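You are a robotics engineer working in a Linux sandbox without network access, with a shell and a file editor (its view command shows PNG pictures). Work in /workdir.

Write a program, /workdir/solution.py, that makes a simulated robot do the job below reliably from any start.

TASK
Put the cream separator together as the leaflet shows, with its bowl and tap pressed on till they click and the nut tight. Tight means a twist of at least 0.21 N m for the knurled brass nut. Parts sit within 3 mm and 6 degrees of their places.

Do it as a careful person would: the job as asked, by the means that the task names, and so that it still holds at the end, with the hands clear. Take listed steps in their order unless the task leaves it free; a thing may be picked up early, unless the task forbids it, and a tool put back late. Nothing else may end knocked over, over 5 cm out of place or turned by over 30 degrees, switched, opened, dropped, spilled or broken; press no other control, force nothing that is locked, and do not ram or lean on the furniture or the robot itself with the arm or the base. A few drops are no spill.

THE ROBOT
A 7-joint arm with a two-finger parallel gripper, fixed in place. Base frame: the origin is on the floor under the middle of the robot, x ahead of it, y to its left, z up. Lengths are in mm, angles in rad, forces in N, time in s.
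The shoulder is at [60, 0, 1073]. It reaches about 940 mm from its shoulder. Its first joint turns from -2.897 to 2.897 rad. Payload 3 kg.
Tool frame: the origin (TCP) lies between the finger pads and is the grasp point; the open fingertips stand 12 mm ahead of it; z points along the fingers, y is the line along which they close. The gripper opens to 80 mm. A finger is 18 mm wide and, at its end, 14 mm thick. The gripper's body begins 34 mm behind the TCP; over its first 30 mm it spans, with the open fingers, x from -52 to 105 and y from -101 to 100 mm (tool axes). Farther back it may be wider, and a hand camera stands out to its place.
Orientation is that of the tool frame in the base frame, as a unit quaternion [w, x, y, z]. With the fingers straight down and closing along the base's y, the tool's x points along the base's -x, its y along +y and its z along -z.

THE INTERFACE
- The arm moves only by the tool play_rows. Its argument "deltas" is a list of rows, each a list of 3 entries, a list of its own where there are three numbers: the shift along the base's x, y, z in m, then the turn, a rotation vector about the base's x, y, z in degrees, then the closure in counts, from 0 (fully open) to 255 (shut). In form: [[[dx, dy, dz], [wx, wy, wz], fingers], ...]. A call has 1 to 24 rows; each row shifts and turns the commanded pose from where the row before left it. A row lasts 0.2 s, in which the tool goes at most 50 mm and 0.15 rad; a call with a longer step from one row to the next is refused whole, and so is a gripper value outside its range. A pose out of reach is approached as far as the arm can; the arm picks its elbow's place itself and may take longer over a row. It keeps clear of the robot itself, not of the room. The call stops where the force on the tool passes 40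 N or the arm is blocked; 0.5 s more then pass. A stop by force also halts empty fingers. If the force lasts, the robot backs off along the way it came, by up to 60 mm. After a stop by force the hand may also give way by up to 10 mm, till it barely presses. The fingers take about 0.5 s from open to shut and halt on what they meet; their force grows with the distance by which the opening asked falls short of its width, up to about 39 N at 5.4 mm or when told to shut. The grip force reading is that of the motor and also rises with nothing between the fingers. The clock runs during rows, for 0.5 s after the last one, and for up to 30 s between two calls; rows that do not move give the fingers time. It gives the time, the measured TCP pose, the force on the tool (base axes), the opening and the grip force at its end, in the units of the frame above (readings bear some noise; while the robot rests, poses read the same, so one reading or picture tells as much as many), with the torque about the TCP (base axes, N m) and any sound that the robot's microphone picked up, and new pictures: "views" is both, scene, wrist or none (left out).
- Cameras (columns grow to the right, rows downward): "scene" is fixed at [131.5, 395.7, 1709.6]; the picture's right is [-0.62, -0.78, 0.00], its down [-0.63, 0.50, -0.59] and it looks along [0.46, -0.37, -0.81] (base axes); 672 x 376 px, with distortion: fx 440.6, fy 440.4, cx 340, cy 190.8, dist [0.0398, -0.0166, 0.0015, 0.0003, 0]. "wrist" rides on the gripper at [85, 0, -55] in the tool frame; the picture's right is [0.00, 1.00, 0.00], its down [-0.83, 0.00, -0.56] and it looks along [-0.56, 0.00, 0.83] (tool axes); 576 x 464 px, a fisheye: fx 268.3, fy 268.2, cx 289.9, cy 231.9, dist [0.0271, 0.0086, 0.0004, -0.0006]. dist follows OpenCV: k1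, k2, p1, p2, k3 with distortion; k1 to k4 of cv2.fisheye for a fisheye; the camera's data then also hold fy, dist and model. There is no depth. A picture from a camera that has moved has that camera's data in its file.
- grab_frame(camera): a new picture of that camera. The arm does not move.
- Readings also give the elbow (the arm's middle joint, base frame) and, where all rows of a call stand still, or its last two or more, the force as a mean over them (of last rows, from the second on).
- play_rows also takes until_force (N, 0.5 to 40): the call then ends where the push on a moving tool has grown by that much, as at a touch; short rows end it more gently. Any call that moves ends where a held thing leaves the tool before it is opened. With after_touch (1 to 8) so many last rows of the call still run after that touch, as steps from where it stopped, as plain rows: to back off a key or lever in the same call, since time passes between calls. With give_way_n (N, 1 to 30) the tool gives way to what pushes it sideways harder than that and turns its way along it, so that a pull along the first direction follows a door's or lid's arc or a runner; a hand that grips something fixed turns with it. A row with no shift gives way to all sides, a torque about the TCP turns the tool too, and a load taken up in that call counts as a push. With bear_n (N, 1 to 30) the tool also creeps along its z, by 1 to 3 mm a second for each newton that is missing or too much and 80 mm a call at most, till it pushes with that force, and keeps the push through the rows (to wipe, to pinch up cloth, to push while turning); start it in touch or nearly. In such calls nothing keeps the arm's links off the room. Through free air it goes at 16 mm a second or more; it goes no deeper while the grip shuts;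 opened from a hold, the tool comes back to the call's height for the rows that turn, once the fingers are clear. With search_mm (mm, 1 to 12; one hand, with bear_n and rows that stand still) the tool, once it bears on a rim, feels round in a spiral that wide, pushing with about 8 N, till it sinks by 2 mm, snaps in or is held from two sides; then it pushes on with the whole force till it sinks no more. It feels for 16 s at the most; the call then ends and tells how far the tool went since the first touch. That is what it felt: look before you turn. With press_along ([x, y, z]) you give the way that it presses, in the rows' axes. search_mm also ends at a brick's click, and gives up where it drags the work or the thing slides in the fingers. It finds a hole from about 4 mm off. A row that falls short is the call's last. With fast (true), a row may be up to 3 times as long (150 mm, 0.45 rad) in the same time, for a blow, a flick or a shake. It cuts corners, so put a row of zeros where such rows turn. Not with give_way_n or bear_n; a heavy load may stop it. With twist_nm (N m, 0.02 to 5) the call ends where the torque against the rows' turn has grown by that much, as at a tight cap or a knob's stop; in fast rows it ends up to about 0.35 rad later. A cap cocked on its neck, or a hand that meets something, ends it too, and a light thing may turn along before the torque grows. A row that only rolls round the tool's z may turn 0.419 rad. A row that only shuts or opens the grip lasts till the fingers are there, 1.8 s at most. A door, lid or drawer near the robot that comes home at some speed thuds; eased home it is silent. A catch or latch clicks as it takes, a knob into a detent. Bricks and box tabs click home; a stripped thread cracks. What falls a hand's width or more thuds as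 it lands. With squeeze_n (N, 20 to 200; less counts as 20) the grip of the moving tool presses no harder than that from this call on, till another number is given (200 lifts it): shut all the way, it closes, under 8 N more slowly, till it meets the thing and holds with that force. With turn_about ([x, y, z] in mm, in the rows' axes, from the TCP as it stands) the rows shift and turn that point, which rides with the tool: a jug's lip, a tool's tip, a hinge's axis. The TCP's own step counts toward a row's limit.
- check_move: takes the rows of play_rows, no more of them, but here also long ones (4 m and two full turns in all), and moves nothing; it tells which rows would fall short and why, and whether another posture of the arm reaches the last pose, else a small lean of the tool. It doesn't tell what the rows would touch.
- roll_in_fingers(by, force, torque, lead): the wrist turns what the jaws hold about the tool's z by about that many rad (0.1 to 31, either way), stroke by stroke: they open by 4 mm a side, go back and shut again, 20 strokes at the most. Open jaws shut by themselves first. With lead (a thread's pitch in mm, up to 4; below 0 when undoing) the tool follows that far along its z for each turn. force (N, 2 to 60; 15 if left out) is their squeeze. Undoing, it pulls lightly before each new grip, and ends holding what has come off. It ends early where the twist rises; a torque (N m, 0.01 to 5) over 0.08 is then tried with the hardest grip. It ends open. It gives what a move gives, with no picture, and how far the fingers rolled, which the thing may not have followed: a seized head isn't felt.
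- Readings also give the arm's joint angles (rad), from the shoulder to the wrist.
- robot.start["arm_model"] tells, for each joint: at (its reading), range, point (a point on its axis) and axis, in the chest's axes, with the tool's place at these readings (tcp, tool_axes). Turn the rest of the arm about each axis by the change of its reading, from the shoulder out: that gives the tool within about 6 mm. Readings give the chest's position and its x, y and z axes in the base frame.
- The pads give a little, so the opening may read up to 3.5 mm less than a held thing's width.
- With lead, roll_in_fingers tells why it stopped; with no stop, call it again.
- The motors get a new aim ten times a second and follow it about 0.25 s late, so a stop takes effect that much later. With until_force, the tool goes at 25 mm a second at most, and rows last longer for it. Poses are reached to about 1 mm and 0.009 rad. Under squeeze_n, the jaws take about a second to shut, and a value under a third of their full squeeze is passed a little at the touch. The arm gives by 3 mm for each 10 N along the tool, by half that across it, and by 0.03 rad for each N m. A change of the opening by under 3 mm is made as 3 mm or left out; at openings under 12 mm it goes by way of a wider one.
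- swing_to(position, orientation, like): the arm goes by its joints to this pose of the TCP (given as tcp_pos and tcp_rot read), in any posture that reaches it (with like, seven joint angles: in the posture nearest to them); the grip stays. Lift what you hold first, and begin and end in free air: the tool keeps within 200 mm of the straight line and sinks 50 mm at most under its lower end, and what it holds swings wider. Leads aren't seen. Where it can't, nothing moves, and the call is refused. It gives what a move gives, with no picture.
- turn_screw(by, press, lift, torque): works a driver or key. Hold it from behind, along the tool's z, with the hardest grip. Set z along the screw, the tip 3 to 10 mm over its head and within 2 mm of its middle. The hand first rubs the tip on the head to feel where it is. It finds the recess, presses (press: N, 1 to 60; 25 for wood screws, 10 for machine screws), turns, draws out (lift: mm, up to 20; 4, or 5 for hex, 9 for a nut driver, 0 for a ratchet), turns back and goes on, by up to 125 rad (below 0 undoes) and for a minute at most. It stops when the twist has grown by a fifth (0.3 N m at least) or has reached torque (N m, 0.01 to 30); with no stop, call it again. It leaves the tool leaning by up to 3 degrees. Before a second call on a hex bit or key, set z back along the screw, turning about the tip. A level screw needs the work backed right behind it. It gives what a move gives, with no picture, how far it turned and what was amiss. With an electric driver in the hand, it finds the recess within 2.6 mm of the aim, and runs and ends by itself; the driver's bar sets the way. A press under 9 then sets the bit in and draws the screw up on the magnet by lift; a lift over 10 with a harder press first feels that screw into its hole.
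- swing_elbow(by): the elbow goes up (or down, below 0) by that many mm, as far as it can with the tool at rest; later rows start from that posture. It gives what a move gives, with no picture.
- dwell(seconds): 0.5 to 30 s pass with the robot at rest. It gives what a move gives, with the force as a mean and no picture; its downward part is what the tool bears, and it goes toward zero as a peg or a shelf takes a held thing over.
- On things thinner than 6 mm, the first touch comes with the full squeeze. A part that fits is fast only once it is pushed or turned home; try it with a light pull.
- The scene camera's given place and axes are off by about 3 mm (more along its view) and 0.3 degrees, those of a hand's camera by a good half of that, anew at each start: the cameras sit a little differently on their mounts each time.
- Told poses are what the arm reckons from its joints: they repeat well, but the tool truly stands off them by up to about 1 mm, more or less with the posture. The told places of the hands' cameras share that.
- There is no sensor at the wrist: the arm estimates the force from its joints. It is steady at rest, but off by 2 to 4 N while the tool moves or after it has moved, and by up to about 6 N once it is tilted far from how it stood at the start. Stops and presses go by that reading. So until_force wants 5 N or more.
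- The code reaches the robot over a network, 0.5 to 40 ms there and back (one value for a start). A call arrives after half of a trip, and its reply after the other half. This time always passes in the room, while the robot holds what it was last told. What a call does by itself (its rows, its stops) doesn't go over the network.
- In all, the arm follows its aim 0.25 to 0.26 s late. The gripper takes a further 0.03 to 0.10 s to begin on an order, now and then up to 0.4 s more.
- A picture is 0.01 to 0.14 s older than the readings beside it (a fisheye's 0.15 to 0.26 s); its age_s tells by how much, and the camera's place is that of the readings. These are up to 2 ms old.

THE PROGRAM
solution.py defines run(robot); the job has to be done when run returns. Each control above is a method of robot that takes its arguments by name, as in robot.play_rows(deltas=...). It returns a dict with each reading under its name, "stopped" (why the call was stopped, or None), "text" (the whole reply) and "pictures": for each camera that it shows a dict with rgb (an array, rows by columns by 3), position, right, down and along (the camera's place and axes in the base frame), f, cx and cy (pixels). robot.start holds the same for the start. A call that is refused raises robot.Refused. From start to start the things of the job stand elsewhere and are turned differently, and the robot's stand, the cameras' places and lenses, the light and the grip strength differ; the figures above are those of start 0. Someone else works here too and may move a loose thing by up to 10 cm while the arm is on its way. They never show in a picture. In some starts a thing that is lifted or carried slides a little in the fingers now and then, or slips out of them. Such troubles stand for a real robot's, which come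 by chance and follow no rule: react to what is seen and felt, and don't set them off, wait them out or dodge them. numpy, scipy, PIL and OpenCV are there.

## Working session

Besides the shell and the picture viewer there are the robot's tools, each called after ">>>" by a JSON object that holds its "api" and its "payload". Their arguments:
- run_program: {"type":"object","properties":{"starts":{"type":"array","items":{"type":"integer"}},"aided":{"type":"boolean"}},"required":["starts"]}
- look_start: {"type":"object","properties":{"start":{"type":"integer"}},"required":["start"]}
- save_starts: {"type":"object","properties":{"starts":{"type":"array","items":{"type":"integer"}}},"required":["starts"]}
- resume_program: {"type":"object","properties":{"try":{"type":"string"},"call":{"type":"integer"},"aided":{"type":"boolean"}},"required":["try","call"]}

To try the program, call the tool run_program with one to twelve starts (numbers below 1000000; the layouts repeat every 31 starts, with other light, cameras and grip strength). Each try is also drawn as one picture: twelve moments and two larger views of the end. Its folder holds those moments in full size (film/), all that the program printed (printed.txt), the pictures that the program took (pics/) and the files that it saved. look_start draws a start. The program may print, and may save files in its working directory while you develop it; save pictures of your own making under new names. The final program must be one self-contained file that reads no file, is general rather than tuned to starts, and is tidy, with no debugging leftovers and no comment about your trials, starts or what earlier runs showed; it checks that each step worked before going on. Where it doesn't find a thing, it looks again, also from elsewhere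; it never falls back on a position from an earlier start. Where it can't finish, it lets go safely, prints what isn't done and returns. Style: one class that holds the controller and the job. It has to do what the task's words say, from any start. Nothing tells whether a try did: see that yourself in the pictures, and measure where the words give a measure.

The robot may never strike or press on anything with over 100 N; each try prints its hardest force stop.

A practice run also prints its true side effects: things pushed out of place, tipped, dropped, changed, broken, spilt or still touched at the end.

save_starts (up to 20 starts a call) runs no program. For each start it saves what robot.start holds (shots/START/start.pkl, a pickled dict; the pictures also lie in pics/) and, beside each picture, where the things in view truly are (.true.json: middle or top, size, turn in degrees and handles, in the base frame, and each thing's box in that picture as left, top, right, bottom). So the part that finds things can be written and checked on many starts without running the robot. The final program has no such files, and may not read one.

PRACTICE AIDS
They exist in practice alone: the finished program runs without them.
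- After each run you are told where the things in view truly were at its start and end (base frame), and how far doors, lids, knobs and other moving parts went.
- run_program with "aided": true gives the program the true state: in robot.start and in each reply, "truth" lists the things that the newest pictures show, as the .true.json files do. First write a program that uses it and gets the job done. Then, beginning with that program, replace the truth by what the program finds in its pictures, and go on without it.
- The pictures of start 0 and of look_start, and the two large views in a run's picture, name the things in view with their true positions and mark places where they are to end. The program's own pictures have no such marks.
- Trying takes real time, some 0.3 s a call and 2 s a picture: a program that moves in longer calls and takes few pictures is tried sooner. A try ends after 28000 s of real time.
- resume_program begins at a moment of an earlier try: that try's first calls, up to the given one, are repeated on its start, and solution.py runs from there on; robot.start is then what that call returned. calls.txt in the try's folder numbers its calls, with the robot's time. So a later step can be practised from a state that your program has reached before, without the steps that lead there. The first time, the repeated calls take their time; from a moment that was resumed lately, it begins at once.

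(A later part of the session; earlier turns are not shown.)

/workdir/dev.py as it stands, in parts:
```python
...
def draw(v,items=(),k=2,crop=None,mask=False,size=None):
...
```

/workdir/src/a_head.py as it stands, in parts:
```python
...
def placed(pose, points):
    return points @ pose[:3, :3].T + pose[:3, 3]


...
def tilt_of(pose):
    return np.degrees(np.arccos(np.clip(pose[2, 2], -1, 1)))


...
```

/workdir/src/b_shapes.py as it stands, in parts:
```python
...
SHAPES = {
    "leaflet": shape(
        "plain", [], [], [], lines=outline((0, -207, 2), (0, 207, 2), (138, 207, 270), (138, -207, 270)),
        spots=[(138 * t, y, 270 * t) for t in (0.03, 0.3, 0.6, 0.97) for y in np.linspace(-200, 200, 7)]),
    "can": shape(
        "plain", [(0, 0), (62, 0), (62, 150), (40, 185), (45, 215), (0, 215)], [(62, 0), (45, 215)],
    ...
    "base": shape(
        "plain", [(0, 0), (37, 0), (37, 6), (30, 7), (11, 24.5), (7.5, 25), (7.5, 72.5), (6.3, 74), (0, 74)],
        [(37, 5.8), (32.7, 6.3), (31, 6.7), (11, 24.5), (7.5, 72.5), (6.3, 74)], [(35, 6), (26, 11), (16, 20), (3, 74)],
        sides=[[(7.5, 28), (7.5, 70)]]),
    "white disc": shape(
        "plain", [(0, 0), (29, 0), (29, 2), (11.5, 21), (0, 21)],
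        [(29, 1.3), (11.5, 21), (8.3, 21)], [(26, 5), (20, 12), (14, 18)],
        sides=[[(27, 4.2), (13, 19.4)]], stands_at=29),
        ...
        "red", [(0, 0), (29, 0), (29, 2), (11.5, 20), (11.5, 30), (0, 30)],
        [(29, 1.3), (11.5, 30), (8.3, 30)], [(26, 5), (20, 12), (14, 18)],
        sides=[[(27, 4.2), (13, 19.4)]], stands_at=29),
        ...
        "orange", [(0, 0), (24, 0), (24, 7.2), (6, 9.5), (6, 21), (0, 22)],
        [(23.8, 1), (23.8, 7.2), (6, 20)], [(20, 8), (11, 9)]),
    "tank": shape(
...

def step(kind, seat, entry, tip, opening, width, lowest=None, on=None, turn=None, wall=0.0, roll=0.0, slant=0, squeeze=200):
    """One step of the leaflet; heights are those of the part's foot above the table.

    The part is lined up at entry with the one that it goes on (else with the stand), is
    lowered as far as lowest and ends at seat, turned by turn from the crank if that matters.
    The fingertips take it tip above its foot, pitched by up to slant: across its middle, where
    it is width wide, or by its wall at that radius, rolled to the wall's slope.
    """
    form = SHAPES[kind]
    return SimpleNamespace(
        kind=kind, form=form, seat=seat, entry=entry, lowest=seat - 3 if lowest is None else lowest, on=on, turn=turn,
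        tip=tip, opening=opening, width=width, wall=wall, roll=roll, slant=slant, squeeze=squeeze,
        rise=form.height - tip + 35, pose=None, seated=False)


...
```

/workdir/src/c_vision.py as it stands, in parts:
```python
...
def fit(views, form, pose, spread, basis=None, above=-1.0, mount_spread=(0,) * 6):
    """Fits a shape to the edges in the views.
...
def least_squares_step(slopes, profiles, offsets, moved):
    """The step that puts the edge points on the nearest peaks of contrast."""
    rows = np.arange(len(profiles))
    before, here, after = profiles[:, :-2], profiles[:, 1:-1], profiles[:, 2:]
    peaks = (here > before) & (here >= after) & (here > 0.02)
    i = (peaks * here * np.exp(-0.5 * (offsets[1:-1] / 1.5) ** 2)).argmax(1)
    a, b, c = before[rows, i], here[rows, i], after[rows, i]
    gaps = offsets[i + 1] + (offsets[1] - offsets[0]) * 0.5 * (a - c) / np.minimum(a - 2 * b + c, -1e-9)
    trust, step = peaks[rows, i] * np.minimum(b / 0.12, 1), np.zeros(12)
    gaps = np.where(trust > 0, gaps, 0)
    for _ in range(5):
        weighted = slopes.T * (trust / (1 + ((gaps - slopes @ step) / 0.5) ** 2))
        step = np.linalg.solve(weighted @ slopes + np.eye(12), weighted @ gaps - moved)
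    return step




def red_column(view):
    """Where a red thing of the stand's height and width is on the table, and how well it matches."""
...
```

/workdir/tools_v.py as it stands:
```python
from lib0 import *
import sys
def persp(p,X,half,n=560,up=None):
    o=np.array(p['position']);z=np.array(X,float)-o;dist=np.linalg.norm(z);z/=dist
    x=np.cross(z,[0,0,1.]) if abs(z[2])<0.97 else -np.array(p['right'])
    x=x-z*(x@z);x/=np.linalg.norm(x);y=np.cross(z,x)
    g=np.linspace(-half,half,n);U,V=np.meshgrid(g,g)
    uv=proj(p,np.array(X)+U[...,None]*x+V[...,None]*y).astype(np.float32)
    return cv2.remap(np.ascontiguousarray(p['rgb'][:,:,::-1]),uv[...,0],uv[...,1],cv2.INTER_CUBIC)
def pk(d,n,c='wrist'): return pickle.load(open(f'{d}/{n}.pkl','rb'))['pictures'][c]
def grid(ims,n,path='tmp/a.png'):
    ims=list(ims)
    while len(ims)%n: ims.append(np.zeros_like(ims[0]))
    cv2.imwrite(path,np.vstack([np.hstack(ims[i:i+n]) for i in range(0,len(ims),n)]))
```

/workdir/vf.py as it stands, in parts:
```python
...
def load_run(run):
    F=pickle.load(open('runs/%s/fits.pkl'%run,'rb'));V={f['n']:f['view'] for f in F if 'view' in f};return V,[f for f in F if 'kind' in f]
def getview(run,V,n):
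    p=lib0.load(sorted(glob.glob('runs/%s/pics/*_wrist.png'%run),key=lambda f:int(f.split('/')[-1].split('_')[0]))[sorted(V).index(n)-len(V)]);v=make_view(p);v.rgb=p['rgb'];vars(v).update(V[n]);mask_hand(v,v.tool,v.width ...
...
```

```bash
cd /workdir && cat src/e_job.py; cat src/z_log.py; cat build.py
```

```text
# ---------------------------------------------------------------- the job

class Assembler:
    """Moves the arm, keeps track of the things on the table and follows the leaflet.

    A step that fails raises LookupError if a new look at the table may help, else RuntimeError.
    """

    def __init__(self, robot):
        self.robot, self.reading = robot, robot.start
        self.arm = make_arm(robot.start)
        self.aim, self.opening, self.clicked = self.tool(), 80, False
        self.camera = placed(np.linalg.inv(self.aim), np.array(robot.start["pictures"]["wrist"]["position"]))
        self.mount, self.wood, self.stand = np.zeros(6), None, None
        self.parts, self.views, self.doubted = leaflet_steps(), [], []
        self.fixtures, self.holders, self.crank, self.wall = [], [], [], []
        self.held, self.hold = None, None

    # ------------------------------------------------------------ moving

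    def tool(self):
        pose = frame(self.reading["tcp_pos"])
        pose[:3, :3] = Rotation.from_quat(np.roll(self.reading["tcp_rot"], -1)).as_matrix()
        return pose

    def joints(self):
        return np.array(self.reading["joint angles"])

    def note(self, reply):
        """Takes in a reply and tells whether the call went all the way."""
        self.reading = reply
        self.clicked |= any(line.startswith("heard") and ("snap" in line or "click" in line)
                            for line in reply["text"].splitlines())
        if reply["stopped"] or "out of reach" in reply["text"]:
            self.aim = self.tool()
            return False
        return True

    def move(self, pose, step=45.0, **options):
        """Goes straight to a tool pose and tells whether it got there."""
        shift = (pose - self.aim)[:3, 3]
        turn = Rotation.from_matrix(pose[:3, :3] @ self.aim[:3, :3].T).as_rotvec(degrees=True)
        count = int(np.ceil(max(np.linalg.norm(shift) / step, np.linalg.norm(turn) / 8, 1)))
        row = [(shift / count / 1000).tolist(), (turn / count).tolist(), round(255 * (1 - self.opening / 80))]
        self.aim = pose
        return all(self.note(self.robot.play_rows(deltas=[row] * min(24, count - done), **options))
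                   for done in range(0, count, 24))

    def grip(self, opening, **options):
        self.opening = opening
        self.move(self.aim, **options)

    def touch(self, pose, step=4.0):
        """Goes to a tool pose unless it meets something, and tells how far above the pose it ends."""
        for _ in range(3):
            before = self.tool()[2, 3]
            self.move(pose, step, until_force=7)
            height = self.tool()[2, 3]
            if height - pose[2, 3] < 5 or before - height < 4:
                break
        return height - pose[2, 3]

    def swing(self, joints, pose=None):
        """Goes by the joints to a posture, in stages that keep near the straight line."""
        path = forward(self.arm, np.linspace(self.joints(), joints, 13))[0]
        places = path[:, :3, 3]
        if (np.linalg.norm(places - np.linspace(places[0], places[-1], 13), axis=1).max() > 150
                or places[:, 2].min() < places[[0, -1], 2].min() - 35):
            return self.swing((self.joints() + joints) / 2) and self.swing(joints, pose)
        self.aim = path[-1] if pose is None else pose
        quaternion = np.roll(Rotation.from_matrix(self.aim[:3, :3]).as_quat(), 1)
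        return self.note(self.robot.swing_to(position=self.aim[:3, 3].tolist(), orientation=quaternion.tolist(),
                                             like=joints.tolist()))

    def travel(self, pose, like=None):
        """Goes to a tool pose over whatever is in the way, in a posture near like."""
        blocks, tips = self.obstacles(self.held), finger_balls(self.opening)
        if self.held:
            tips = np.vstack([tips, part_balls(self.held.form, self.hold)])
        if like is None:
            like = best_postures(self.arm, pose[None], blocks, tips)[0][0]
        end = postures(self.arm, pose[None], like[2], like)[0][0]
        first, last, _ = route(self.arm, self.joints(), end, blocks, tips)
        rises, sinks = np.abs(first - self.joints()).max() > 0.02, np.abs(last - end).max() > 0.02
        if not ((not rises or self.move(forward(self.arm, first[None])[0][0]))
                and (self.swing(last) and self.move(pose) if sinks else self.swing(end, pose))):
            raise LookupError("the arm was stopped on its way")

    def obstacles(self, *ignored, done=()):
        """All blocks but those of the ignored parts; the parts in done count as put on."""
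        blocks = self.fixtures + self.holders + self.crank + self.wall
        for part in self.parts:
            pose = self.goal_of(part) if any(part is other for other in done) else part.pose
            if pose is not None and not any(part is other for other in ignored):
                blocks += part_blocks(part.form, pose)
        return blocks

    # ------------------------------------------------------------ looking

    def look(self):
        self.move(self.aim, views="wrist")
        view = make_view(self.reading["pictures"]["wrist"])
        view.position, view.wood = placed(self.tool(), self.camera), self.wood
        remount(view, self.mount)
        mask_hand(view, self.tool(), self.reading["gripper_width"])
        return view

    def look_from(self, turn, inward, yaw, height=1080):
        """A view from a place given by its bearing and distance relative to the stand's."""
        shoulder = self.arm.points[0] * (1, 1, 0)
        x, y, _ = self.stand[:3, 3] - shoulder
        bearing = np.degrees(np.arctan2(y, x)) + turn
        place = shoulder + max(np.hypot(x, y) - inward, 380) * heading(bearing) + height * UP
        self.travel(tool_pose(place, bearing + yaw))
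        return self.look()

    def spot_stand(self):
        """Finds the stand in the scene camera's picture, with the arm swung aside if need be."""
        picture = self.robot.start["pictures"]["scene"]
        for turn in (-0.9, 1.8, 0):
            scene = make_view(picture)
            match, place = red_column(scene)
            if match > 0.4:
                self.stand, scene.wood = frame(place), wood_colour(scene, place)
                return scene
            self.swing(self.joints() + (turn, 0, 0, 0, 0, 0, 0))
            picture = self.robot.grab_frame(camera="scene")["pictures"]["scene"]
        raise RuntimeError("the separator's stand isn't to be seen")

    def survey(self):
        """Measures the stand and the camera's seat, then finds the obstacles and the parts."""
        scene = self.spot_stand()
        wide = [self.look_from(*place) for place in LOOKOUTS[:3]]
        close = [self.look_from(0, 0, yaw, 950) for yaw in (-90, 0, 90, 180)]
        self.wood = np.median([wood_colour(view, self.stand[:3, 3]) for view in wide], 0)
        for view in wide + close:
            view.wood = self.wood
        self.calibrate(wide + close)
        cans = search([scene], SHAPES["can"], [self.stand @ frame((ahead, side * left, 0))
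                                               for ahead in (270, 360) for left in (370, 460, 550) for side in (-1, 1)], 1)
        lean = np.eye(4)
        lean[:3, :3] = Rotation.from_euler("y", np.arctan2(138, 270)).as_matrix()
        self.fixtures = [post(pose, 75, 220) for match, pose in cans if match > 0.3] + [
            block(find_leaflet(wide, self.stand) @ lean, (0, -212, 0), (150, 212, 308)),
            block(self.stand, (-65, -75, 0), (65, 75, 6)), post(self.stand, 60, 127)]
        self.crank = [block(self.stand, (55, -12, 10), (88, 12, 92)), block(self.stand, (86, -11, 12), (168, 11, 34))]
        self.find_parts(wide + close[-1:])

    def calibrate(self, views):
        form = SHAPES["stand"]
        cup = SimpleNamespace(**{**vars(form), "lines": []})
        _, pose, _ = fit(views[-4:], cup, self.stand, (8, 8, 0, 0, 0, 0))
        _, pose, self.mount = fit(views, cup, pose, (3, 3, 0, 0, 0, 0), mount_spread=(2.5,) * 3 + (0.2,) * 3)
        x, y, _ = pose[:3, 3] - self.arm.points[0]
        pose = best_turn(views, form, pose[:3, 3], np.degrees(np.arctan2(y, x)) + np.arange(-88, 89, 2))
        match, self.stand, change = fit(views, form, pose, (1, 1, 0, 0, 0, 1.5), mount_spread=(1,) * 3 + (0.15,) * 3)
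        self.mount = self.mount + change
        if match < 0.35:
            raise RuntimeError("the separator's stand doesn't look as it should")

    def find_parts(self, views=()):
        """Finds all loose parts, and looks from further places while one is missing."""
        self.views = list(views) or [self.look_from(*place) for place in LOOKOUTS[:3]]
        for place in LOOKOUTS[3:]:
            if self.match_parts():
                break
            self.views.append(self.look_from(*place))
        else:
            self.match_parts()
        lefts = [placed(np.linalg.inv(self.stand), part.pose[:3, 3])[1] for part in self.parts if part.pose is not None]
        strips = placed(self.stand, np.stack(np.meshgrid(range(-200, 201, 20), range(0, 900, 10), [0]), -1)[:, :, 0])
        end = 10 * np.flatnonzero(wood_at(self.views, strips).mean(1) > 0.5).max(initial=0)
        end = np.clip(end, max(lefts, default=0) + 55, max(lefts, default=0) + 160)
        self.wall = [block(self.stand, (-300, end, 0), (500, end + 100, 900))]

    def match_parts(self):
        """Gives each loose part the best matching place that is left, and tells whether all got one."""
        loose, found = [part for part in self.parts if not part.seated], []
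        for kind in dict.fromkeys(part.kind for part in loose):
            form, group = SHAPES[kind], [part for part in loose if part.kind == kind]
            options = [refit(self.views, form, part.pose) for part in group if part.pose is not None]
            if self.doubts(kind, options) or sum(match > 0.45 for match, _ in options) < len(group):
                options += look_for(self.views, form, self.stand, len(group) + 3)
            found += [(match - 0.15 * self.doubts(kind, [(match, pose)]), kind, pose) for match, pose in options
                      if distances(pose[:3, 3] + 5 * UP, self.fixtures) > 0]
        taken = [(self.stand, 55)]
        for part in loose:
            part.pose = None
        for match, kind, pose in sorted(found, key=lambda entry: -entry[0]):
            part = next((part for part in loose if part.kind == kind and part.pose is None), None)
            if part and match > 0.3 and all(np.linalg.norm((pose - other)[:2, 3]) > radius + part.form.radius - 20
                                            for other, radius in taken):
                part.pose = pose
                taken.append((pose, part.form.radius + 10))
                foot = raised(pose, -part.form.stands_at)
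                if part.form.stands_at:
                    self.holders += [post(foot, 50, 14), post(foot, 9, 57)]
                if part.form.sunk > 0:
                    self.holders.append(post(foot, 26, part.form.sunk))
        return all(part.pose is not None for part in loose)

    def doubts(self, kind, options):
        """How often a close look has failed to show this kind of part at these places."""
        return sum(kind == other and np.linalg.norm(pose[:3, 3] - place) < 10
                   for _, pose in options for other, place in self.doubted)

    def measure_held(self):
        """Fits the held part to a new picture."""
        part, view, tool = self.held, self.look(), self.tool()
        basis = frame(tool[:3, 3], np.degrees(np.arctan2(-tool[0, 1], tool[1, 1])))
        spread = (2, 1.5, 2.5, 2, 3, 3) if part.wall else (3, 1, 3, 1, 3, 0)
        match, pose, _ = fit([view], part.form, tool @ self.hold, spread, basis)
        if match < 0.25 or abs(self.reading["gripper_width"] - part.width) > 6:
            raise LookupError(f"the {part.kind} isn't in the fingers")
        self.hold = np.linalg.inv(tool) @ pose
        return view

    # ------------------------------------------------------------ handling

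    def choose_grasp(self, part, done=()):
        """The best tool pose for taking a part, its joint angles and its cost."""
        poses, costs = grasps(part)
        blocks = self.obstacles(part, done=done)
        joints, pose_costs = best_postures(self.arm, poses, blocks, finger_balls(part.opening), part.rise)
        costs += pose_costs + 2 * np.abs(joints[:, 6] - self.joints()[6])
        if part.turn is not None:
            ends = self.goal_of(part) @ np.linalg.inv(part.pose) @ poses
            costs += best_postures(self.arm, ends, self.fixtures, np.zeros((0, 4)), 80)[1]
        best = costs.argmin()
        return poses[best], joints[best], costs[best]

    def pick(self, part):
        """Takes a part, lifts it and measures how it lies in the fingers."""
        self.grip(part.opening)
        for _ in range(3):
            grasp, joints, cost = self.choose_grasp(part)
            if cost > BLOCKED + 160:
                raise LookupError(f"there is no room to take the {part.kind}")
            self.travel(raised(grasp, part.rise), joints)
            before = part.pose
            match, pose = refit([self.look()], part.form, before, 5)
            if match < 0.3:
                self.doubted.append((part.kind, before[:3, 3]))
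                raise LookupError(f"the {part.kind} isn't where it was")
            part.pose, grasp = pose, pose @ np.linalg.inv(before) @ grasp
            if np.linalg.norm((pose - before)[:3, 3]) < 8:
                break
        if np.linalg.norm((raised(grasp, part.rise) - self.aim)[:3, 3]) > 2:
            self.move(raised(grasp, part.rise))
        if self.touch(grasp, 5) > 3:
            raise LookupError(f"the fingers met something on their way to the {part.kind}")
        self.grip(0, squeeze_n=part.squeeze)
        if abs(self.reading["gripper_width"] - part.width) > 5:
            raise LookupError(f"the fingers missed the {part.kind}")
        self.held, self.hold = part, np.linalg.inv(self.tool()) @ part.pose
        slide = next(way for far in range(0, 200, 6) for way in circle(far, 0, 8)
                     if distances((part.pose[:3, 3] + way) * (1, 1, 0) + (TABLE + 23) * UP, self.crank) > part.form.radius + 3)
        if slide.any() and part.pose[2, 3] < TABLE + 35:
            self.move(frame(slide + 2 * UP) @ self.aim, 8)
        self.move(raised(self.aim, part.rise), 20)
        self.measure_held()

    def carry(self, goal, height, any_turn=True):
        """Brings the held part to that height over its goal, and returns the goal turned as suits the arm."""
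        part = self.held
        goals = np.array([goal @ frame(0 * UP, yaw) for yaw in range(0, 360, 10 if any_turn else 360)])
        narrow = [other for other in self.parts if other.seated and other.form.radius < 40]
        joints, costs = best_postures(self.arm, goals @ np.linalg.inv(self.hold), self.obstacles(part, *narrow),
                                      np.zeros((0, 4)), height)
        best = np.argmin(costs + 6 * np.abs(joints[:, 6] - (-2 if part.kind == "nut" else -0.4)))
        self.travel(raised(goals[best], height) @ np.linalg.inv(self.hold), joints[best])
        return goals[best]

    def line_up(self, pose):
        """Brings the held part to a pose, as measured in pictures."""
        for _ in range(3):
            self.measure_held()
            wanted = pose @ np.linalg.inv(self.hold)
            off = np.linalg.norm((self.tool() @ self.hold - pose)[:3, 3])
            self.move(wanted @ np.linalg.inv(self.tool()) @ self.aim)
            if off < 2.5:
                break

    def release(self, part):
        self.held = None
        self.grip(part.opening)
        self.move(raised(self.aim, part.rise), 20)

    def press_home(self, part):
        """Presses the held part down until it clicks."""
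        for _ in range(12):
            if self.clicked or self.reading["contact_force"][2] > 33:
                break
            self.move(raised(self.aim, -2.5), 1.25)
        self.move(raised(self.aim, (self.tool() - self.aim)[2, 3]))
        if not self.clicked:
            raise RuntimeError(f"the {part.kind} didn't click")

    def tighten(self):
        for _ in range(6):
            self.note(self.robot.roll_in_fingers(by=10, force=20, torque=0.3, lead=1.5))
            self.aim = self.tool()
            if "twist" in self.reading["text"]:
                return
        raise RuntimeError("the nut didn't get tight")

    def goal_of(self, part):
        """Where a part belongs: centred on the one that it goes onto, else on the stand."""
        parent = next((other.pose for other in self.parts if other.seated and other.kind == part.on), self.stand)
        return frame((*parent[:2, 3], TABLE + part.seat), yaw_of(self.stand) + (part.turn or 0))

    def seat(self, part):
        """Puts the held part on the separator."""
        goal = self.goal_of(part)
        top = max([TABLE + 127] + [other.pose[2, 3] + other.form.height for other in self.parts if other.seated])
        goal = self.carry(goal, max(top + 20, TABLE + part.entry) - goal[2, 3], part.turn is None)
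        entry = raised(goal, part.entry - part.seat)
        for _ in range(3):
            self.touch(entry @ np.linalg.inv(self.hold), 8)
            self.line_up(entry)
            self.clicked = False
            if self.touch(raised(self.aim, part.lowest - part.entry)) < 7:
                break
        else:
            raise RuntimeError(f"the {part.kind} doesn't go on")
        if part.kind in ("base", "tap"):
            self.press_home(part)
        if part.kind == "nut":
            self.tighten()
        self.release(part)
        match, part.pose, _ = fit([self.look()], part.form, goal, (1.5, 1.5, 2, 1.5, 1.5, 2 * (part.turn is not None)))
        part.seated = True

    def set_aside(self, part):
        """Puts the held part down on a free and handy spot of the table."""
        spots = placed(self.stand, np.array([(ahead, left, 0) for ahead in range(-220, 120, 20) for left in range(-500, 501, 20)]))
        reach, from_stand, from_hand = (np.linalg.norm((spots - place)[:, :2], axis=1)
                                        for place in (self.arm.points[0], self.stand[:3, 3], self.aim[:3, 3]))
        bare = wood_at(self.views, spots[:, None] + circle(part.form.radius + 20, 0, 12)).mean(1)
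        merit = (np.minimum(distances(spots + 10 * UP, self.obstacles(part)) - part.form.radius, 70) + 100 * bare
                 - np.maximum(np.abs(reach - 540) - 140, 0) - np.maximum(250 - from_stand, 0) - 0.02 * from_hand)
        goal = self.carry(frame(spots[merit.argmax()]), 40)
        self.touch(raised(goal, -6) @ np.linalg.inv(self.hold))
        part.pose = goal
        self.release(part)

    def clear_the_way(self, waiting):
        """Moves parts aside that the growing separator would put out of reach."""
        for i, part in enumerate(waiting):
            if i and part.pose is not None and part.kind in ("chamber", "float"):
                later = self.choose_grasp(part, waiting[:i])[2]
                if later > 50 and self.choose_grasp(part)[2] < later - 20:
                    self.pick(part)
                    self.set_aside(part)

    def install(self, part):
        """Does one step of the leaflet, with a new look at the table after each mishap."""
        for _ in range(4):
            try:
                if part.pose is None:
                    self.find_parts()
                if part.pose is None:
                    raise RuntimeError(f"the {part.kind} isn't to be seen")
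                if part.kind in ("base", "blue spout"):
                    self.clear_the_way([other for other in self.parts if not other.seated])
                self.pick(part)
                if part.kind == "nut" and tilt_of(self.aim) < 175:
                    self.set_aside(part)
                    self.pick(part)
                return self.seat(part)
            except LookupError as trouble:
                print(f"Trying again, as {trouble}.")
                self.release(self.held or part)
                self.find_parts()
        raise RuntimeError(f"the {part.kind} couldn't be put on")

    def run(self):
        try:
            self.survey()
            for part in self.parts:
                self.install(part)
            print("The separator is together.")
        except (RuntimeError, LookupError, self.robot.Refused) as trouble:
            print(f"Stopped, as {trouble}. Not put on:", ", ".join(part.kind for part in self.parts if not part.seated))


def run(robot):
    Assembler(robot).run()


# ---- development only
import pickle as _pk, time as _tm, re as _re, traceback as _tb
_S = SimpleNamespace(n=0, A=None, fits=[], depth=0)
def _w(t): open('log.txt', 'a').write(t + '\n')
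class _R:
    def __init__(s, r): s._r = r; s.start = r.start; s.Refused = r.Refused
    def __getattr__(s, k):
        def f(**a):
            try: r = getattr(s._r, k)(**a)
            except s.Refused as e: _w('   REFUSED %s %s' % (k, e)); raise
            _S.n += 1; t = r['text']
            if 'tcp_pos' in r:
                extra = '; '.join(l for l in t.split('\n') if not l.startswith(('time_s', 'tcp_', 'contact_f', 'ft_t', 'gripper_w', 'grip_f', 'joint ang', 'elbow', 'chest', 'mean force', 'joints allow')))
                _w('   %d %.1f %s%s %s F%s Tz%.2f w%.1f g%.0f q%s %s' % (_S.n, r['time_s'], k[:5], len(a.get('deltas', '')) or '', r['tcp_pos'], r['contact_force'], r['ft_torque'][2], r['gripper_width'], r['grip_force'], np.round(r['joint angles'], 2).tolist(), extra.replace('the force on the tool changed by as much as was asked; the commanded pose now lies on the row\'s line, as far along as the tool got', 'touch')[:400]))
            return r
        return f
def _wrap(name):
    f = getattr(Assembler, name)
    def g(self, *a, **k):
        _S.A = self; _w('%s %s' % (name, getattr(a[0], 'kind', '') if a else ''))
        if name == 'install': _pk.dump({k: v for k, v in vars(self).items() if k not in ('robot', 'views', 'reading')}, open('state_%d.pkl' % _S.n, 'wb'))
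        try: return f(self, *a, **k)
        except Exception as e: _w('!! %s: %r' % (name, e)); raise
    setattr(Assembler, name, g)
for _n in ('install', 'pick', 'seat', 'set_aside', 'find_parts', 'press_home', 'tighten', 'release', 'recover'):
    if hasattr(Assembler, _n): _wrap(_n)
_look = Assembler.look
def _look2(self):
    v = _look(self); v.n = _S.n; v.tool = self.tool(); v.width = self.reading['gripper_width']; _S.A = self
    _S.fits.append(dict(n=_S.n, view={k: x for k, x in vars(v).items() if k not in ('gx', 'gy', 'grain', 'colour', 'clear')}))
    return v
Assembler.look = _look2
_fit = fit
def fit(views, form, pose, spread, basis=None, above=-1.0, mount_spread=(0,) * 6):
    r = _fit(views, form, pose, spread, basis, above, mount_spread)
    if len(views) == 1 and hasattr(views[0], 'n'):
        kind = [k for k, f in SHAPES.items() if f is form]; B = (basis if basis is not None else np.eye(4))[:3, :3]
        rv = Rotation.from_matrix(r[1][:3, :3] @ pose[:3, :3].T).as_rotvec(degrees=True) @ B
        _w(' fit %s %s n%d %.2f at %s d %s rot %s tilt %.1f' % (kind, 'held' if basis is not None else '', views[0].n, r[0], r[1][:3, 3].round(1), ((r[1] - pose)[:3, 3] @ B).round(1), rv.round(1), tilt_of(r[1])))
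        _S.fits.append(dict(n=views[0].n, kind=kind, start=pose, pose=r[1], match=r[0], spread=spread, basis=basis, above=above))
    return r
_cg = Assembler.choose_grasp
def _cg2(self, part, *a, **k):
    r = _cg(self, part, *a, **k); _w(' grasp %s cost %.0f tilt %.0f q %s' % (part.kind, r[2], 180 - tilt_of(r[0]), r[1].round(2).tolist())); return r
Assembler.choose_grasp = _cg2
_route = route
def route(*a):
    r = _route(*a)
    if r[2] < 0: _w(' route short by %.0f' % r[2])
    return r
_RESUME = None
def run(robot):
    np.set_printoptions(suppress=True)
    try:
        if _RESUME is None: Assembler(_R(robot)).run()
        else: _resume(_R(robot))
    except Exception: print(_tb.format_exc()[-900:])
    finally: _pk.dump(_S.fits, open('fits.pkl', 'wb'))
import glob,sys
fs=sorted(glob.glob('/workdir/src/[a-y]_*.py'))
src='\n\n'.join(open(f).read().rstrip('\n')+'\n' for f in fs)
if 'final' not in sys.argv: src+=open('/workdir/src/z_log.py').read()
for a in sys.argv[1:]:
    if a.endswith('.py'): src+='\n'+open(a).read()
compile(src,'solution','exec');open('/workdir/solution.py','w').write(src);print(len(src.split('\n')),'lines')
```

```bash
cd /workdir && cat vf.py; cat dev.py | head -50; ls runs | tail -30; grep -v "^   [0-9]" runs/013_start0/log.txt | tail -80; tail -30 runs/013_start0/log.txt | cut -c1-300
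```

```text
from dev import *
import json
def load_run(run):
    F=pickle.load(open('runs/%s/fits.pkl'%run,'rb'));V={f['n']:f['view'] for f in F if 'view' in f};return V,[f for f in F if 'kind' in f]
def getview(run,V,n):
    p=lib0.load(sorted(glob.glob('runs/%s/pics/*_wrist.png'%run),key=lambda f:int(f.split('/')[-1].split('_')[0]))[sorted(V).index(n)-len(V)]);v=make_view(p);v.rgb=p['rgb'];vars(v).update(V[n]);mask_hand(v,v.tool,v.width);return v
if __name__=='__main__':
    ims=[];size=int(os.environ.get('SZ',400))
    for a in sys.argv[1:]:
        run,ns=a.split(':');V,F=load_run(run)
        for n in map(int,ns.split(',')):
            v=getview(run,V,n);fs=[f for f in F if f['n']==n and f['kind']]
            if not fs: im=cv2.resize(draw(v,k=1),(size,size))
            else:
                f=fs[-1];form=SHAPES[f['kind'][0]];c=placed(f['pose'],np.array([0,0,form.height/2]));h=max(form.radius,form.height/2)*float(os.environ.get('Z',1.5))*268/np.linalg.norm(c-v.position)
                im=draw(v,[] if 'RAW' in os.environ else [(SHAPES[g['kind'][0]],g['pose']) for g in fs],crop=(c,min(h,280)),size=size)
            cv2.putText(im,'%s:%d'%(run[4:],n),(4,14),0,.5,(0,0,255),1);ims.append(im)
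    grid(ims,int(os.environ.get('C',3)),'tmp/a.png')
import os;os.environ["OMP_NUM_THREADS"]=os.environ["OPENBLAS_NUM_THREADS"]="1"
import pickle,glob,time,sys
import numpy as np, cv2
src=''.join(open(f).read() for f in sorted(glob.glob('/workdir/src/[a-y]_*.py')))
exec(compile(src,'core','exec'),globals())
import lib0
from tools_v import grid
def toolpose(r):
    T=np.eye(4);q=r['tcp_rot'];T[:3,:3]=Rotation.from_quat([q[1],q[2],q[3],q[0]]).as_matrix();T[:3,3]=r['tcp_pos'];return T
def campose(p):
    T=np.eye(4);T[:3,:3]=np.array([p['right'],p['down'],p['along']]).T;T[:3,3]=p['position'];return T
def lv(path,mount=None,cam='wrist',width=80):
    r=pickle.load(open(path,'rb'));p=r['pictures'][cam];v=make_view(p);v.rgb=p['rgb'];v.width=r.get('gripper_width',width)
    if 'tcp_rot' in r: v.tool=toolpose(r)
    else:
        st=lib0.start(int(path.split('_start')[1].split('/')[0])%31);M=np.linalg.inv(toolpose(st))@campose(st['pictures']['wrist']);v.tool=campose(p)@np.linalg.inv(M)
    v.wood=np.array([.19,.2,4.9])
    if mount is not None: remount(v,mount)
    if cam=='wrist': mask_hand(v,v.tool,v.width)
    return v
def draw(v,items=(),k=2,crop=None,mask=False,size=None):
    im=(255*(v.rgb[:,:,::-1]/255.)**.8).astype(np.uint8)
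    if mask: im=(im*(0.5+0.5*v.clear[...,None])+(1-v.clear[...,None])*[0,60,0]).astype(np.uint8)
    o=np.zeros(2)
    if crop is not None:
        c=project(v,np.array(crop[0],float));h=crop[1];o=np.round(c-h);k=size/(2*h)
        im=cv2.warpAffine(im,np.array([[k,0,(0.5-o[0])*k-.5],[0,k,(0.5-o[1])*k-.5]]),(size,size),flags=cv2.INTER_CUBIC)
    else: im=cv2.resize(im,None,fx=k,fy=k,interpolation=cv2.INTER_CUBIC)
    for form,pose in items:
        P,_=edge_points(form,pose,v.position)
        for u in (project(v,P)-o+.5)*k-.5: cv2.circle(im,(int(u[0]*16),int(u[1]*16)),14,(0,255,0),-1,cv2.LINE_AA,4)
    return im
002_start1
004_start19
005_start8
006_start8
007_start8
008_start8
009_start8
010_start0
010_start1
010_start10
010_start11
010_start12
010_start2
010_start3
010_start4
010_start5
010_start6
010_start7
010_start9
011_start8
012_start8
013_start0
013_start12
seat white disc
 fit ['white disc'] held n134 0.63 at [733.2 -99.9 924.3] d [ 3.6  0.1 -1.5] rot [ 0.3 -0.7 -0. ] tilt 0.7
 fit ['white disc'] held n136 0.66 at [ 729.8 -100.3  926.8] d [ 0.2  0.1 -0.1] rot [ 0.  -0.2 -0. ] tilt 0.5
release white disc
 fit ['white disc']  n142 0.64 at [ 730.  -100.3  866.5] d [ 0.4  0.4 -0.5] rot [ 0.4 -1.7  0. ] tilt 1.8
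install red disc
pick red disc
 grasp red disc cost 17 tilt 0 q [0.15, 0.55, 0.0, 2.16, -0.0, 0.42, -0.38]
 fit ['red disc']  n146 0.88 at [610.7  80.9 769. ] d [-0.6 -0.3  0. ] rot [0. 0. 0.] tilt 0.0
 fit ['red disc'] held n150 0.89 at [609.5  80.4 839.7] d [-1.1 -0.3  0.1] rot [-0.2  0.7  0. ] tilt 0.8
seat red disc
 fit ['red disc'] held n154 0.75 at [ 732.4 -100.2  925.4] d [ 3.1 -0.1 -0.9] rot [-0.1 -0.8 -0. ] tilt 0.9
 fit ['red disc'] held n156 0.78 at [ 726.5 -100.8  926.5] d [-3.5  0.2  0.9] rot [0.1 1.2 0. ] tilt 1.5
 fit ['red disc'] held n158 0.71 at [ 733.  -101.   925.4] d [ 3.6  0.  -0.8] rot [ 0.3 -1.3 -0. ] tilt 1.3
release red disc
 fit ['red disc']  n164 0.58 at [ 729.2 -100.3  871.2] d [-0.3  0.4  0.2] rot [-0.5 -0.2 -0. ] tilt 0.5
install hood
pick hood
 grasp hood cost 8 tilt 0 q [0.32, 1.1, -0.5, 1.15, 0.53, 1.01, 1.61]
 fit ['hood']  n168 0.71 at [820.2   1.3 740. ] d [0.2 0.3 0. ] rot [0. 0. 0.] tilt 0.0
 fit ['hood'] held n172 0.81 at [820.2   1.  785.6] d [ 0.3 -0.1 -0.7] rot [0. 0. 0.] tilt 0.0
seat hood
 fit ['hood'] held n177 0.79 at [ 729.9 -100.7  926.2] d [-0.   0.   0.1] rot [-0.1  0.4 -0. ] tilt 0.2
release hood
 fit ['hood']  n182 0.81 at [ 730.  -100.6  849.1] d [ 0.5  0.1 -0.3] rot [ 0.1 -0.3 -0. ] tilt 0.3
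install nut
pick nut
 grasp nut cost 35 tilt 12 q [0.36, 1.12, 0.0, 1.17, 0.21, 0.7, -0.84]
 fit ['nut']  n186 0.87 at [787.5 287.6 740. ] d [-0.3  0.5  0. ] rot [0. 0. 0.] tilt 0.0
 fit ['nut'] held n190 0.80 at [787.4 287.8 784.4] d [ 0.4  0.  -0.5] rot [-0.   0.4 -0. ] tilt 0.4
set_aside nut
release nut
pick nut
 grasp nut cost 0 tilt 0 q [0.65, 0.83, 0.0, 1.7, -0.0, 0.61, -1.97]
 fit ['nut']  n200 0.86 at [592.1 400.2 740. ] d [1.1 0.1 0. ] rot [0. 0. 0.] tilt 0.0
 fit ['nut'] held n204 0.82 at [591.7 399.9 785. ] d [ 0.5  0.3 -0.8] rot [0.1 0.3 0. ] tilt 0.3
seat nut
 route short by -0
 fit ['nut'] held n208 0.72 at [ 729.3 -100.9  926.3] d [-0.1  0.  -0.2] rot [-0.1  0.1 -0. ] tilt 0.2
tighten 
release nut
 fit ['nut']  n217 0.82 at [ 730.8 -100.7  905.9] d [ 1.2 -0.  -1.5] rot [-0.4  0.2 -0. ] tilt 0.4
install blue spout
 grasp chamber cost 0 tilt 0 q [-0.14, 0.44, 0.0, 2.4, -0.0, 0.3, 0.38]
 grasp float cost 27 tilt 24 q [-0.46, 1.16, 0.0, 1.02, 0.47, 1.09, 1.13]
pick blue spout
 grasp blue spout cost 0 tilt 0 q [-0.61, 0.49, 0.0, 2.3, -0.0, 0.35, 0.7]
 fit ['blue spout']  n221 0.92 at [ 542.7 -280.7  740. ] d [ 0.2 -0.4  0. ] rot [ 0.   0.  -0.5] tilt 0.0
 fit ['blue spout'] held n225 0.89 at [ 540.5 -281.6  777.7] d [ 0.8 -1.9 -1.1] rot [-1.4 -0.1 -1.5] tilt 1.4
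seat blue spout
 fit ['blue spout'] held n229 0.74 at [ 730.4 -100.   879.2] d [ 0.2 -0.3 -0.8] rot [-0.8 -0.1 -0.3] tilt 0.8
release blue spout
 fit ['blue spout']  n234 0.76 at [ 730.9 -100.3  862.5] d [ 0.8 -0.2  0.8] rot [ 0.1 -0.2  0.5] tilt 0.2
install yellow spout
pick yellow spout
 grasp yellow spout cost 1 tilt 0 q [-0.84, 1.16, 0.0, 1.0, -0.0, 0.98, -0.84]
 fit ['yellow spout']  n238 0.87 at [ 577.5 -519.7  740. ] d [ 0.3 -1.   0. ] rot [ 0.   0.  -0.3] tilt 0.0
 fit ['yellow spout'] held n242 0.74 at [ 580.9 -520.5  781.5] d [ 3.7 -2.  -0.1] rot [-0.6 -0.2 -4.2] tilt 0.7
seat yellow spout
 fit ['yellow spout'] held n246 0.84 at [730.8 -99.9 907.9] d [-0.3 -0.3 -0.8] rot [-0.6  0.2 -1.2] tilt 0.5
release yellow spout
 fit ['yellow spout']  n251 0.84 at [ 730.  -100.4  882. ] d [-0.1 -0.2 -0.2] rot [ 0.  -0.1  0.3] tilt 0.1
install chamber
pick chamber
 grasp chamber cost 0 tilt 0 q [-0.14, 0.44, 0.0, 2.4, -0.0, 0.3, -2.5]
 fit ['chamber']  n255 0.92 at [544.5 -70.2 740. ] d [-0.2 -0.   0. ] rot [0. 0. 0.] tilt 0.0
 fit ['chamber'] held n259 0.78 at [544.4 -69.8 798.3] d [ 0.1 -0.6 -0.1] rot [-0.  -0.2  0. ] tilt 0.2
seat chamber
 fit ['chamber'] held n263 0.68 at [ 730.  -100.3  928.2] d [0.2 0.2 0.1] rot [ 0.2 -0.1 -0. ] tilt 0.2
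release chamber
 fit ['chamber']  n268 0.86 at [ 731.1 -100.4  902.2] d [ 1.  -0.3  0.1] rot [-0.1 -0.1 -0. ] tilt 0.1
install float
pick float
 grasp float cost 29 tilt 24 q [-0.46, 1.16, 0.0, 1.02, 0.47, 1.09, 1.13]
 fit ['float']  n272 0.80 at [ 764.3 -274.5  740. ] d [ 0.3 -0.1  0. ] rot [0. 0. 0.] tilt 0.0
 fit ['float'] held n276 0.55 at [ 764.4 -274.5  784.1] d [ 0.3 -0.3 -1.9] rot [-0.1 -5.5  0. ] tilt 5.5
seat float
   REFUSED swing_to it found no way there; nothing moved
!! seat: Refused('it found no way there; nothing moved')
!! install: Refused('it found no way there; nothing moved')
   260 531.4 play_4 [543.7, -69.6, 972.4] F[2.4, 0.1, -3.0] Tz0.16 w57.2 g39 q[-0.17, -0.04, 0.02, 2.39, 0.0, 0.79, -2.5] 
   261 534.9 swing [730.0, -100.6, 972.8] F[1.8, 0.8, -2.7] Tz0.30 w57.2 g39 q[-0.14, 0.49, -0.0, 1.64, 0.0, 1.02, -0.42] 
   262 535.8 play_2 [729.6, -100.6, 962.8] F[0.7, 0.7, -1.3] Tz0.10 w57.2 g38 q[-0.14, 0.5, -0.0, 1.65, 0.0, 1.0, -0.42] 
   263 536.5 play_1 [729.7, -100.6, 963.2] F[0.7, 0.5, -1.1] Tz0.10 w57.2 g39 q[-0.14, 0.5, -0.0, 1.65, 0.0, 1.0, -0.42] 
 fit ['chamber'] held n263 0.68 at [ 730.  -100.3  928.2] d [0.2 0.2 0.1] rot [ 0.2 -0.1 -0. ] tilt 0.2
   264 537.4 play_1 [729.7, -100.6, 962.9] F[1.1, 1.1, -1.6] Tz0.00 w57.2 g39 q[-0.14, 0.5, -0.01, 1.65, 0.0, 1.0, -0.41] 
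   265 539.8 play_8 [730.9, -100.5, 937.0] F[-0.7, -0.1, -1.4] Tz0.11 w57.2 g39 q[-0.14, 0.53, -0.0, 1.67, 0.0, 0.94, -0.41] stopped in row 8: touch
release chamber
   266 540.7 play_1 [730.0, -99.8, 937.0] F[-0.9, -2.7, -0.9] Tz0.10 w66.0 g0 q[-0.14, 0.53, -0.0, 1.67, 0.0, 0.94, -0.41] 
   267 541.8 play_3 [729.8, -99.7, 994.3] F[1.4, -0.3, -1.9] Tz0.18 w66.0 g0 q[-0.14, 0.46, -0.0, 1.62, 0.0, 1.06, -0.41] 
   268 542.5 play_1 [729.9, -99.7, 994.2] F[1.2, -0.4, -2.0] Tz0.17 w66.0 g0 q[-0.14, 0.46, -0.0, 1.62, 0.0, 1.06, -0.41] 
 fit ['chamber']  n268 0.86 at [ 731.1 -100.4  902.2] d [ 1.  -0.3  0.1] rot [-0.1 -0.1 -0. ] tilt 0.1
install float
pick float
   269 543.5 play_1 [729.9, -99.7, 994.1] F[1.6, -0.5, -1.7] Tz0.18 w32.0 g0 q[-0.14, 0.46, -0.0, 1.62, 0.0, 1.06, -0.41] 
 grasp float cost 29 tilt 24 q [-0.46, 1.16, 0.0, 1.02, 0.47, 1.09, 1.13]
   270 546.8 swing [763.9, -274.6, 994.7] F[1.5, -1.5, -2.9] Tz0.05 w32.0 g0 q[-0.45, 0.84, -0.03, 1.02, 0.44, 1.4, 1.26] 
   271 548.3 play_5 [764.5, -275.0, 812.5] F[1.1, -0.8, -1.6] Tz0.05 w32.0 g0 q[-0.45, 1.07, -0.02, 1.07, 0.47, 1.13, 1.14] 
   272 549.0 play_1 [764.2, -274.8, 812.1] F[2.0, -1.0, -1.5] Tz0.11 w32.0 g0 q[-0.45, 1.06, -0.02, 1.08, 0.47, 1.13, 1.14] 
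 fit ['float']  n272 0.80 at [ 764.3 -274.5  740. ] d [ 0.3 -0.1  0. ] rot [0. 0. 0.] tilt 0.0
   273 551.6 play_10 [763.9, -274.7, 766.2] F[0.3, -2.1, -4.1] Tz0.22 w32.0 g0 q[-0.45, 1.16, -0.01, 1.02, 0.48, 1.09, 1.13] 
   274 552.5 play_1 [763.8, -274.6, 765.9] F[0.4, -1.6, -4.3] Tz0.22 w10.6 g39 q[-0.45, 1.16, -0.01, 1.02, 0.48, 1.09, 1.13] 
   275 553.6 play_3 [764.0, -274.2, 811.9] F[1.4, -0.4, -2.4] Tz0.18 w10.6 g39 q[-0.45, 1.07, -0.02, 1.08, 0.47, 1.13, 1.14] 
   276 554.3 play_1 [764.2, -274.3, 811.9] F[1.9, -0.1, -2.5] Tz0.24 w10.6 g39 q[-0.45, 1.07, -0.02, 1.08, 0.47, 1.13, 1.14] 
 fit ['float'] held n276 0.55 at [ 764.4 -274.5  784.1] d [ 0.3 -0.3 -1.9] rot [-0.1 -5.5  0. ] tilt 5.5
seat float
   277 556.1 play_5 [763.8, -273.7, 1025.7] F[1.7, -1.0, -2.7] Tz0.22 w10.6 g39 q[-0.45, 0.83, -0.04, 0.95, 0.44, 1.47, 1.28] 
   REFUSED swing_to it found no way there; nothing moved
!! seat: Refused('it found no way there; nothing moved')
!! install: Refused('it found no way there; nothing moved')
```

View /workdir/start0/pics/000_scene.png

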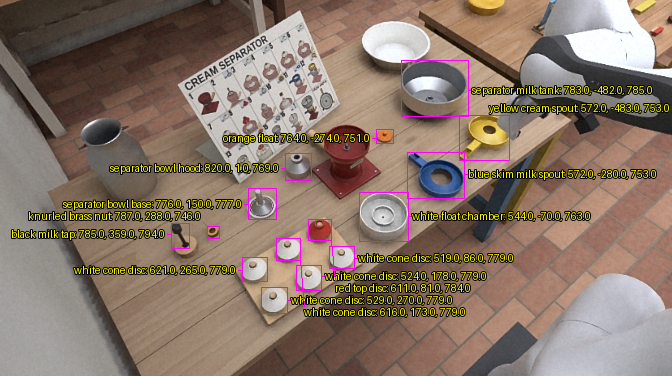

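```bash
cd /workdir && python3 - <<'E'
import re
p='src/b_shapes.py';s=open(p).read()
s=s.replace('''        "plain", [(0, 0), (37, 0), (37, 6), (30, 7), (11, 24.5), (7.5, 25), (7.5, 72.5), (6.3, 74), (0, 74)],
        [(37, 5.8), (32.7, 6.3), (31, 6.7), (11, 24.5), (7.5, 72.5), (6.3, 74)], [(35, 6), (26, 11), (16, 20), (3, 74)],
        sides=[[(7.5, 28), (7.5, 70)]]),''','''        "plain", [(0, 0), (37, 0), (37, 6), (30, 7), (11, 24.5), (7.5, 25), (7.5, 72.5), (6.3, 74), (0, 74)],
        [(37, 0), (37, 5.8), (31, 6.75), (28.75, 6.75), (11, 24.5), (7.6, 24.3), (7.5, 72.5), (6.3, 74)],
        [(35, 6), (26, 11), (16, 20), (3, 74)], sides=[[(7.5, 28), (7.5, 70)]]),''')
s=s.replace("[(29, 1.3), (11.5, 21), (8.3, 21)]","[(29, 0), (29, 2.3), (11.5, 21), (8.3, 21)]")
s=s.replace("[(29, 1.3), (11.5, 30), (8.3, 30)]","[(29, 0), (29, 2.3), (11.5, 20), (11.5, 30), (8.3, 30)]")
s=s.replace("[(23.8, 1), (23.8, 7.2), (6, 20)]","[(24.3, 3), (23.75, 7.25), (6, 9.5), (6, 19.75)]")
s=s.replace("}\n\n\n\n\ndef step","}\n\n\ndef step")
open(p,'w').write(s)
p='src/c_vision.py';s=open(p).read()
s=s.replace("    return step\n\n\n\n\ndef red","    return step\n\n\ndef red")
open(p,'w').write(s)
E
cat > t_held.py <<'E'
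from vf import *
run=sys.argv[1];V,F=load_run(run)
for f in F:
    if f['basis'] is None: continue
    v=getview(run,V,f['n']);form=SHAPES[f['kind'][0]];B=f['basis'][:3,:3];out=''
    wall=f['kind'][0] in('blue spout','yellow spout','tank')
    for sp in ([(2,1.5,2.5,2,3,3)] if wall else [(.7,.7,.5,.4,.7,0),(3,1,3,1,4,0)]):
        m,P,_=fit([v],form,f['start'],sp,f['basis'])
        h=(np.linalg.inv(v.tool)@P)
        rv=Rotation.from_matrix(P[:3,:3]@f['start'][:3,:3].T).as_rotvec(degrees=True)@B
        out+=' | %.2f hold %s tilt %.1f'%(m,h[:3,3].round(1),tilt_of(P))
    print(f['n'],f['kind'][0],out)
E
python3 t_held.py 013_start0
```

```text
23 base  | 0.75 hold [-0.5  0.2 60.4] tilt 0.4 | 0.75 hold [-0.5  0.2 60.4] tilt 0.4
27 base  | 0.78 hold [-1.3  0.4 60.6] tilt 0.7 | 0.80 hold [-1.   0.4 60.4] tilt 1.1
47 white disc  | 0.71 hold [0.2 0.3 5.9] tilt 0.1 | 0.71 hold [0.2 0.2 5.9] tilt 0.2
51 white disc  | 0.68 hold [0.8 0.1 5.8] tilt 0.1 | 0.70 hold [0.4 0.1 6. ] tilt 0.2
53 white disc  | 0.73 hold [-0.2  0.1  6.3] tilt 0.4 | 0.73 hold [0.4 0.1 6. ] tilt 0.5
67 white disc  | 0.72 hold [0.8 0.1 6.4] tilt 0.1 | 0.72 hold [0.8 0.1 6.5] tilt 0.2
71 white disc  | 0.69 hold [0.2 0.3 6.5] tilt 0.3 | 0.67 hold [0.8 0.3 6.2] tilt 0.8
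84 white disc  | 0.72 hold [0.4 0.1 6.3] tilt 0.3 | 0.72 hold [0.3 0.1 6.4] tilt 0.3
88 white disc  | 0.70 hold [-0.1  0.1  6.7] tilt 0.3 | 0.70 hold [0.4 0.1 6.4] tilt 0.3
101 white disc  | 0.74 hold [0.4 0.2 6.3] tilt 0.2 | 0.75 hold [0.3 0.1 6.3] tilt 0.3
105 white disc  | 0.67 hold [-0.   0.1  6.6] tilt 0.0 | 0.66 hold [0.5 0.1 6.3] tilt 0.4
107 white disc  | 0.68 hold [1.  0.3 6.1] tilt 0.1 | 0.72 hold [0.4 0.2 6.3] tilt 0.7
109 white disc  | 0.70 hold [-0.1  0.2  6.4] tilt 0.3 | 0.69 hold [0.4 0.3 6.2] tilt 0.6
114 white disc  | 0.63 hold [1.  0.3 6. ] tilt 0.5 | 0.66 hold [0.6 0.3 6.3] tilt 0.3
116 white disc  | 0.69 hold [-0.1  0.3  6.5] tilt 0.2 | 0.65 hold [0.6 0.4 6.2] tilt 0.7
130 white disc  | 0.72 hold [0.2 0.1 6.8] tilt 0.2 | 0.72 hold [0.1 0.1 6.9] tilt 0.2
134 white disc  | 0.66 hold [0.7 0.2 6.7] tilt 0.1 | 0.66 hold [0.3 0.2 6.9] tilt 0.3
136 white disc  | 0.70 hold [-0.2  0.3  7.1] tilt 0.3 | 0.70 hold [0.3 0.3 6.9] tilt 0.2
150 red disc  | 0.78 hold [0.3 0.2 7. ] tilt 0.2 | 0.78 hold [0.2 0.2 7. ] tilt 0.3
154 red disc  | 0.75 hold [0.6 0.1 7. ] tilt 0.5 | 0.75 hold [0.3 0.1 7. ] tilt 0.9
156 red disc  | 0.71 hold [0.2 0.3 7.2] tilt 0.3 | 0.70 hold [0.3 0.3 7.1] tilt 0.4
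158 red disc  | 0.75 hold [0.7 0.1 7. ] tilt 0.5 | 0.74 hold [0.3 0.2 7.1] tilt 1.0
172 hood  | 0.81 hold [-0.1  0.  60.4] tilt 0.1 | 0.81 hold [-0.2  0.  60.5] tilt 0.0
177 hood  | 0.79 hold [-0.2  0.  60.4] tilt 0.1 | 0.79 hold [-0.1  0.  60.4] tilt 0.2
190 nut  | 0.80 hold [ 4.7  0.3 16.2] tilt 0.3 | 0.80 hold [ 4.4  0.2 16.5] tilt 0.4
204 nut  | 0.83 hold [ 0.2  0.  14.2] tilt 0.3 | 0.82 hold [-0.3  0.2 14.7] tilt 0.4
208 nut  | 0.73 hold [-0.2  0.2 14.8] tilt 0.2 | 0.72 hold [-0.2  0.2 14.8] tilt 0.2
225 blue spout  | 0.89 hold [-0.1 57.6 35.6] tilt 1.4
229 blue spout  | 0.74 hold [-0.3 57.3 36.4] tilt 0.8
242 yellow spout  | 0.74 hold [-3.5 57.9 31.3] tilt 0.7
246 yellow spout  | 0.84 hold [-3.2 57.6 32.1] tilt 0.5
259 chamber  | 0.78 hold [-0.2  0.1 35.1] tilt 0.2 | 0.78 hold [-0.2  0.1 35.1] tilt 0.2
263 chamber  | 0.68 hold [-0.4  0.2 35. ] tilt 0.1 | 0.68 hold [-0.5  0.3 35. ] tilt 0.2
276 float  | 0.48 hold [-10.5   0.5  23.9] tilt 0.1 | 0.47 hold [-11.1   0.4  24.4] tilt 0.7
```

```bash
cd /workdir && cat > t_show.py <<'E'
from vf import *
ims=[]
for a in sys.argv[1:]:
    run,ns=a.split(':');V,F=load_run(run)
    for n in map(int,ns.split(',')):
        v=getview(run,V,n);f=[f for f in F if f['n']==n and f['kind']][-1];form=SHAPES[f['kind'][0]]
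        m,P,_=fit([v],form,f['start'],f['spread'],f['basis'],f['above']);print(n,m)
        c=placed(P,np.array([0,0,form.height/2]));h=max(form.radius,form.height/2)*1.5*268/np.linalg.norm(c-v.position)
        ims+=[draw(v,[],crop=(c,min(h,280)),size=450),draw(v,[(form,P)],crop=(c,min(h,280)),size=450)]
grid(ims,2,'tmp/a.png')
E
python3 t_show.py 013_start0:272,276
```

```text
272 0.8017560751131265
276 0.47251006682696006
```

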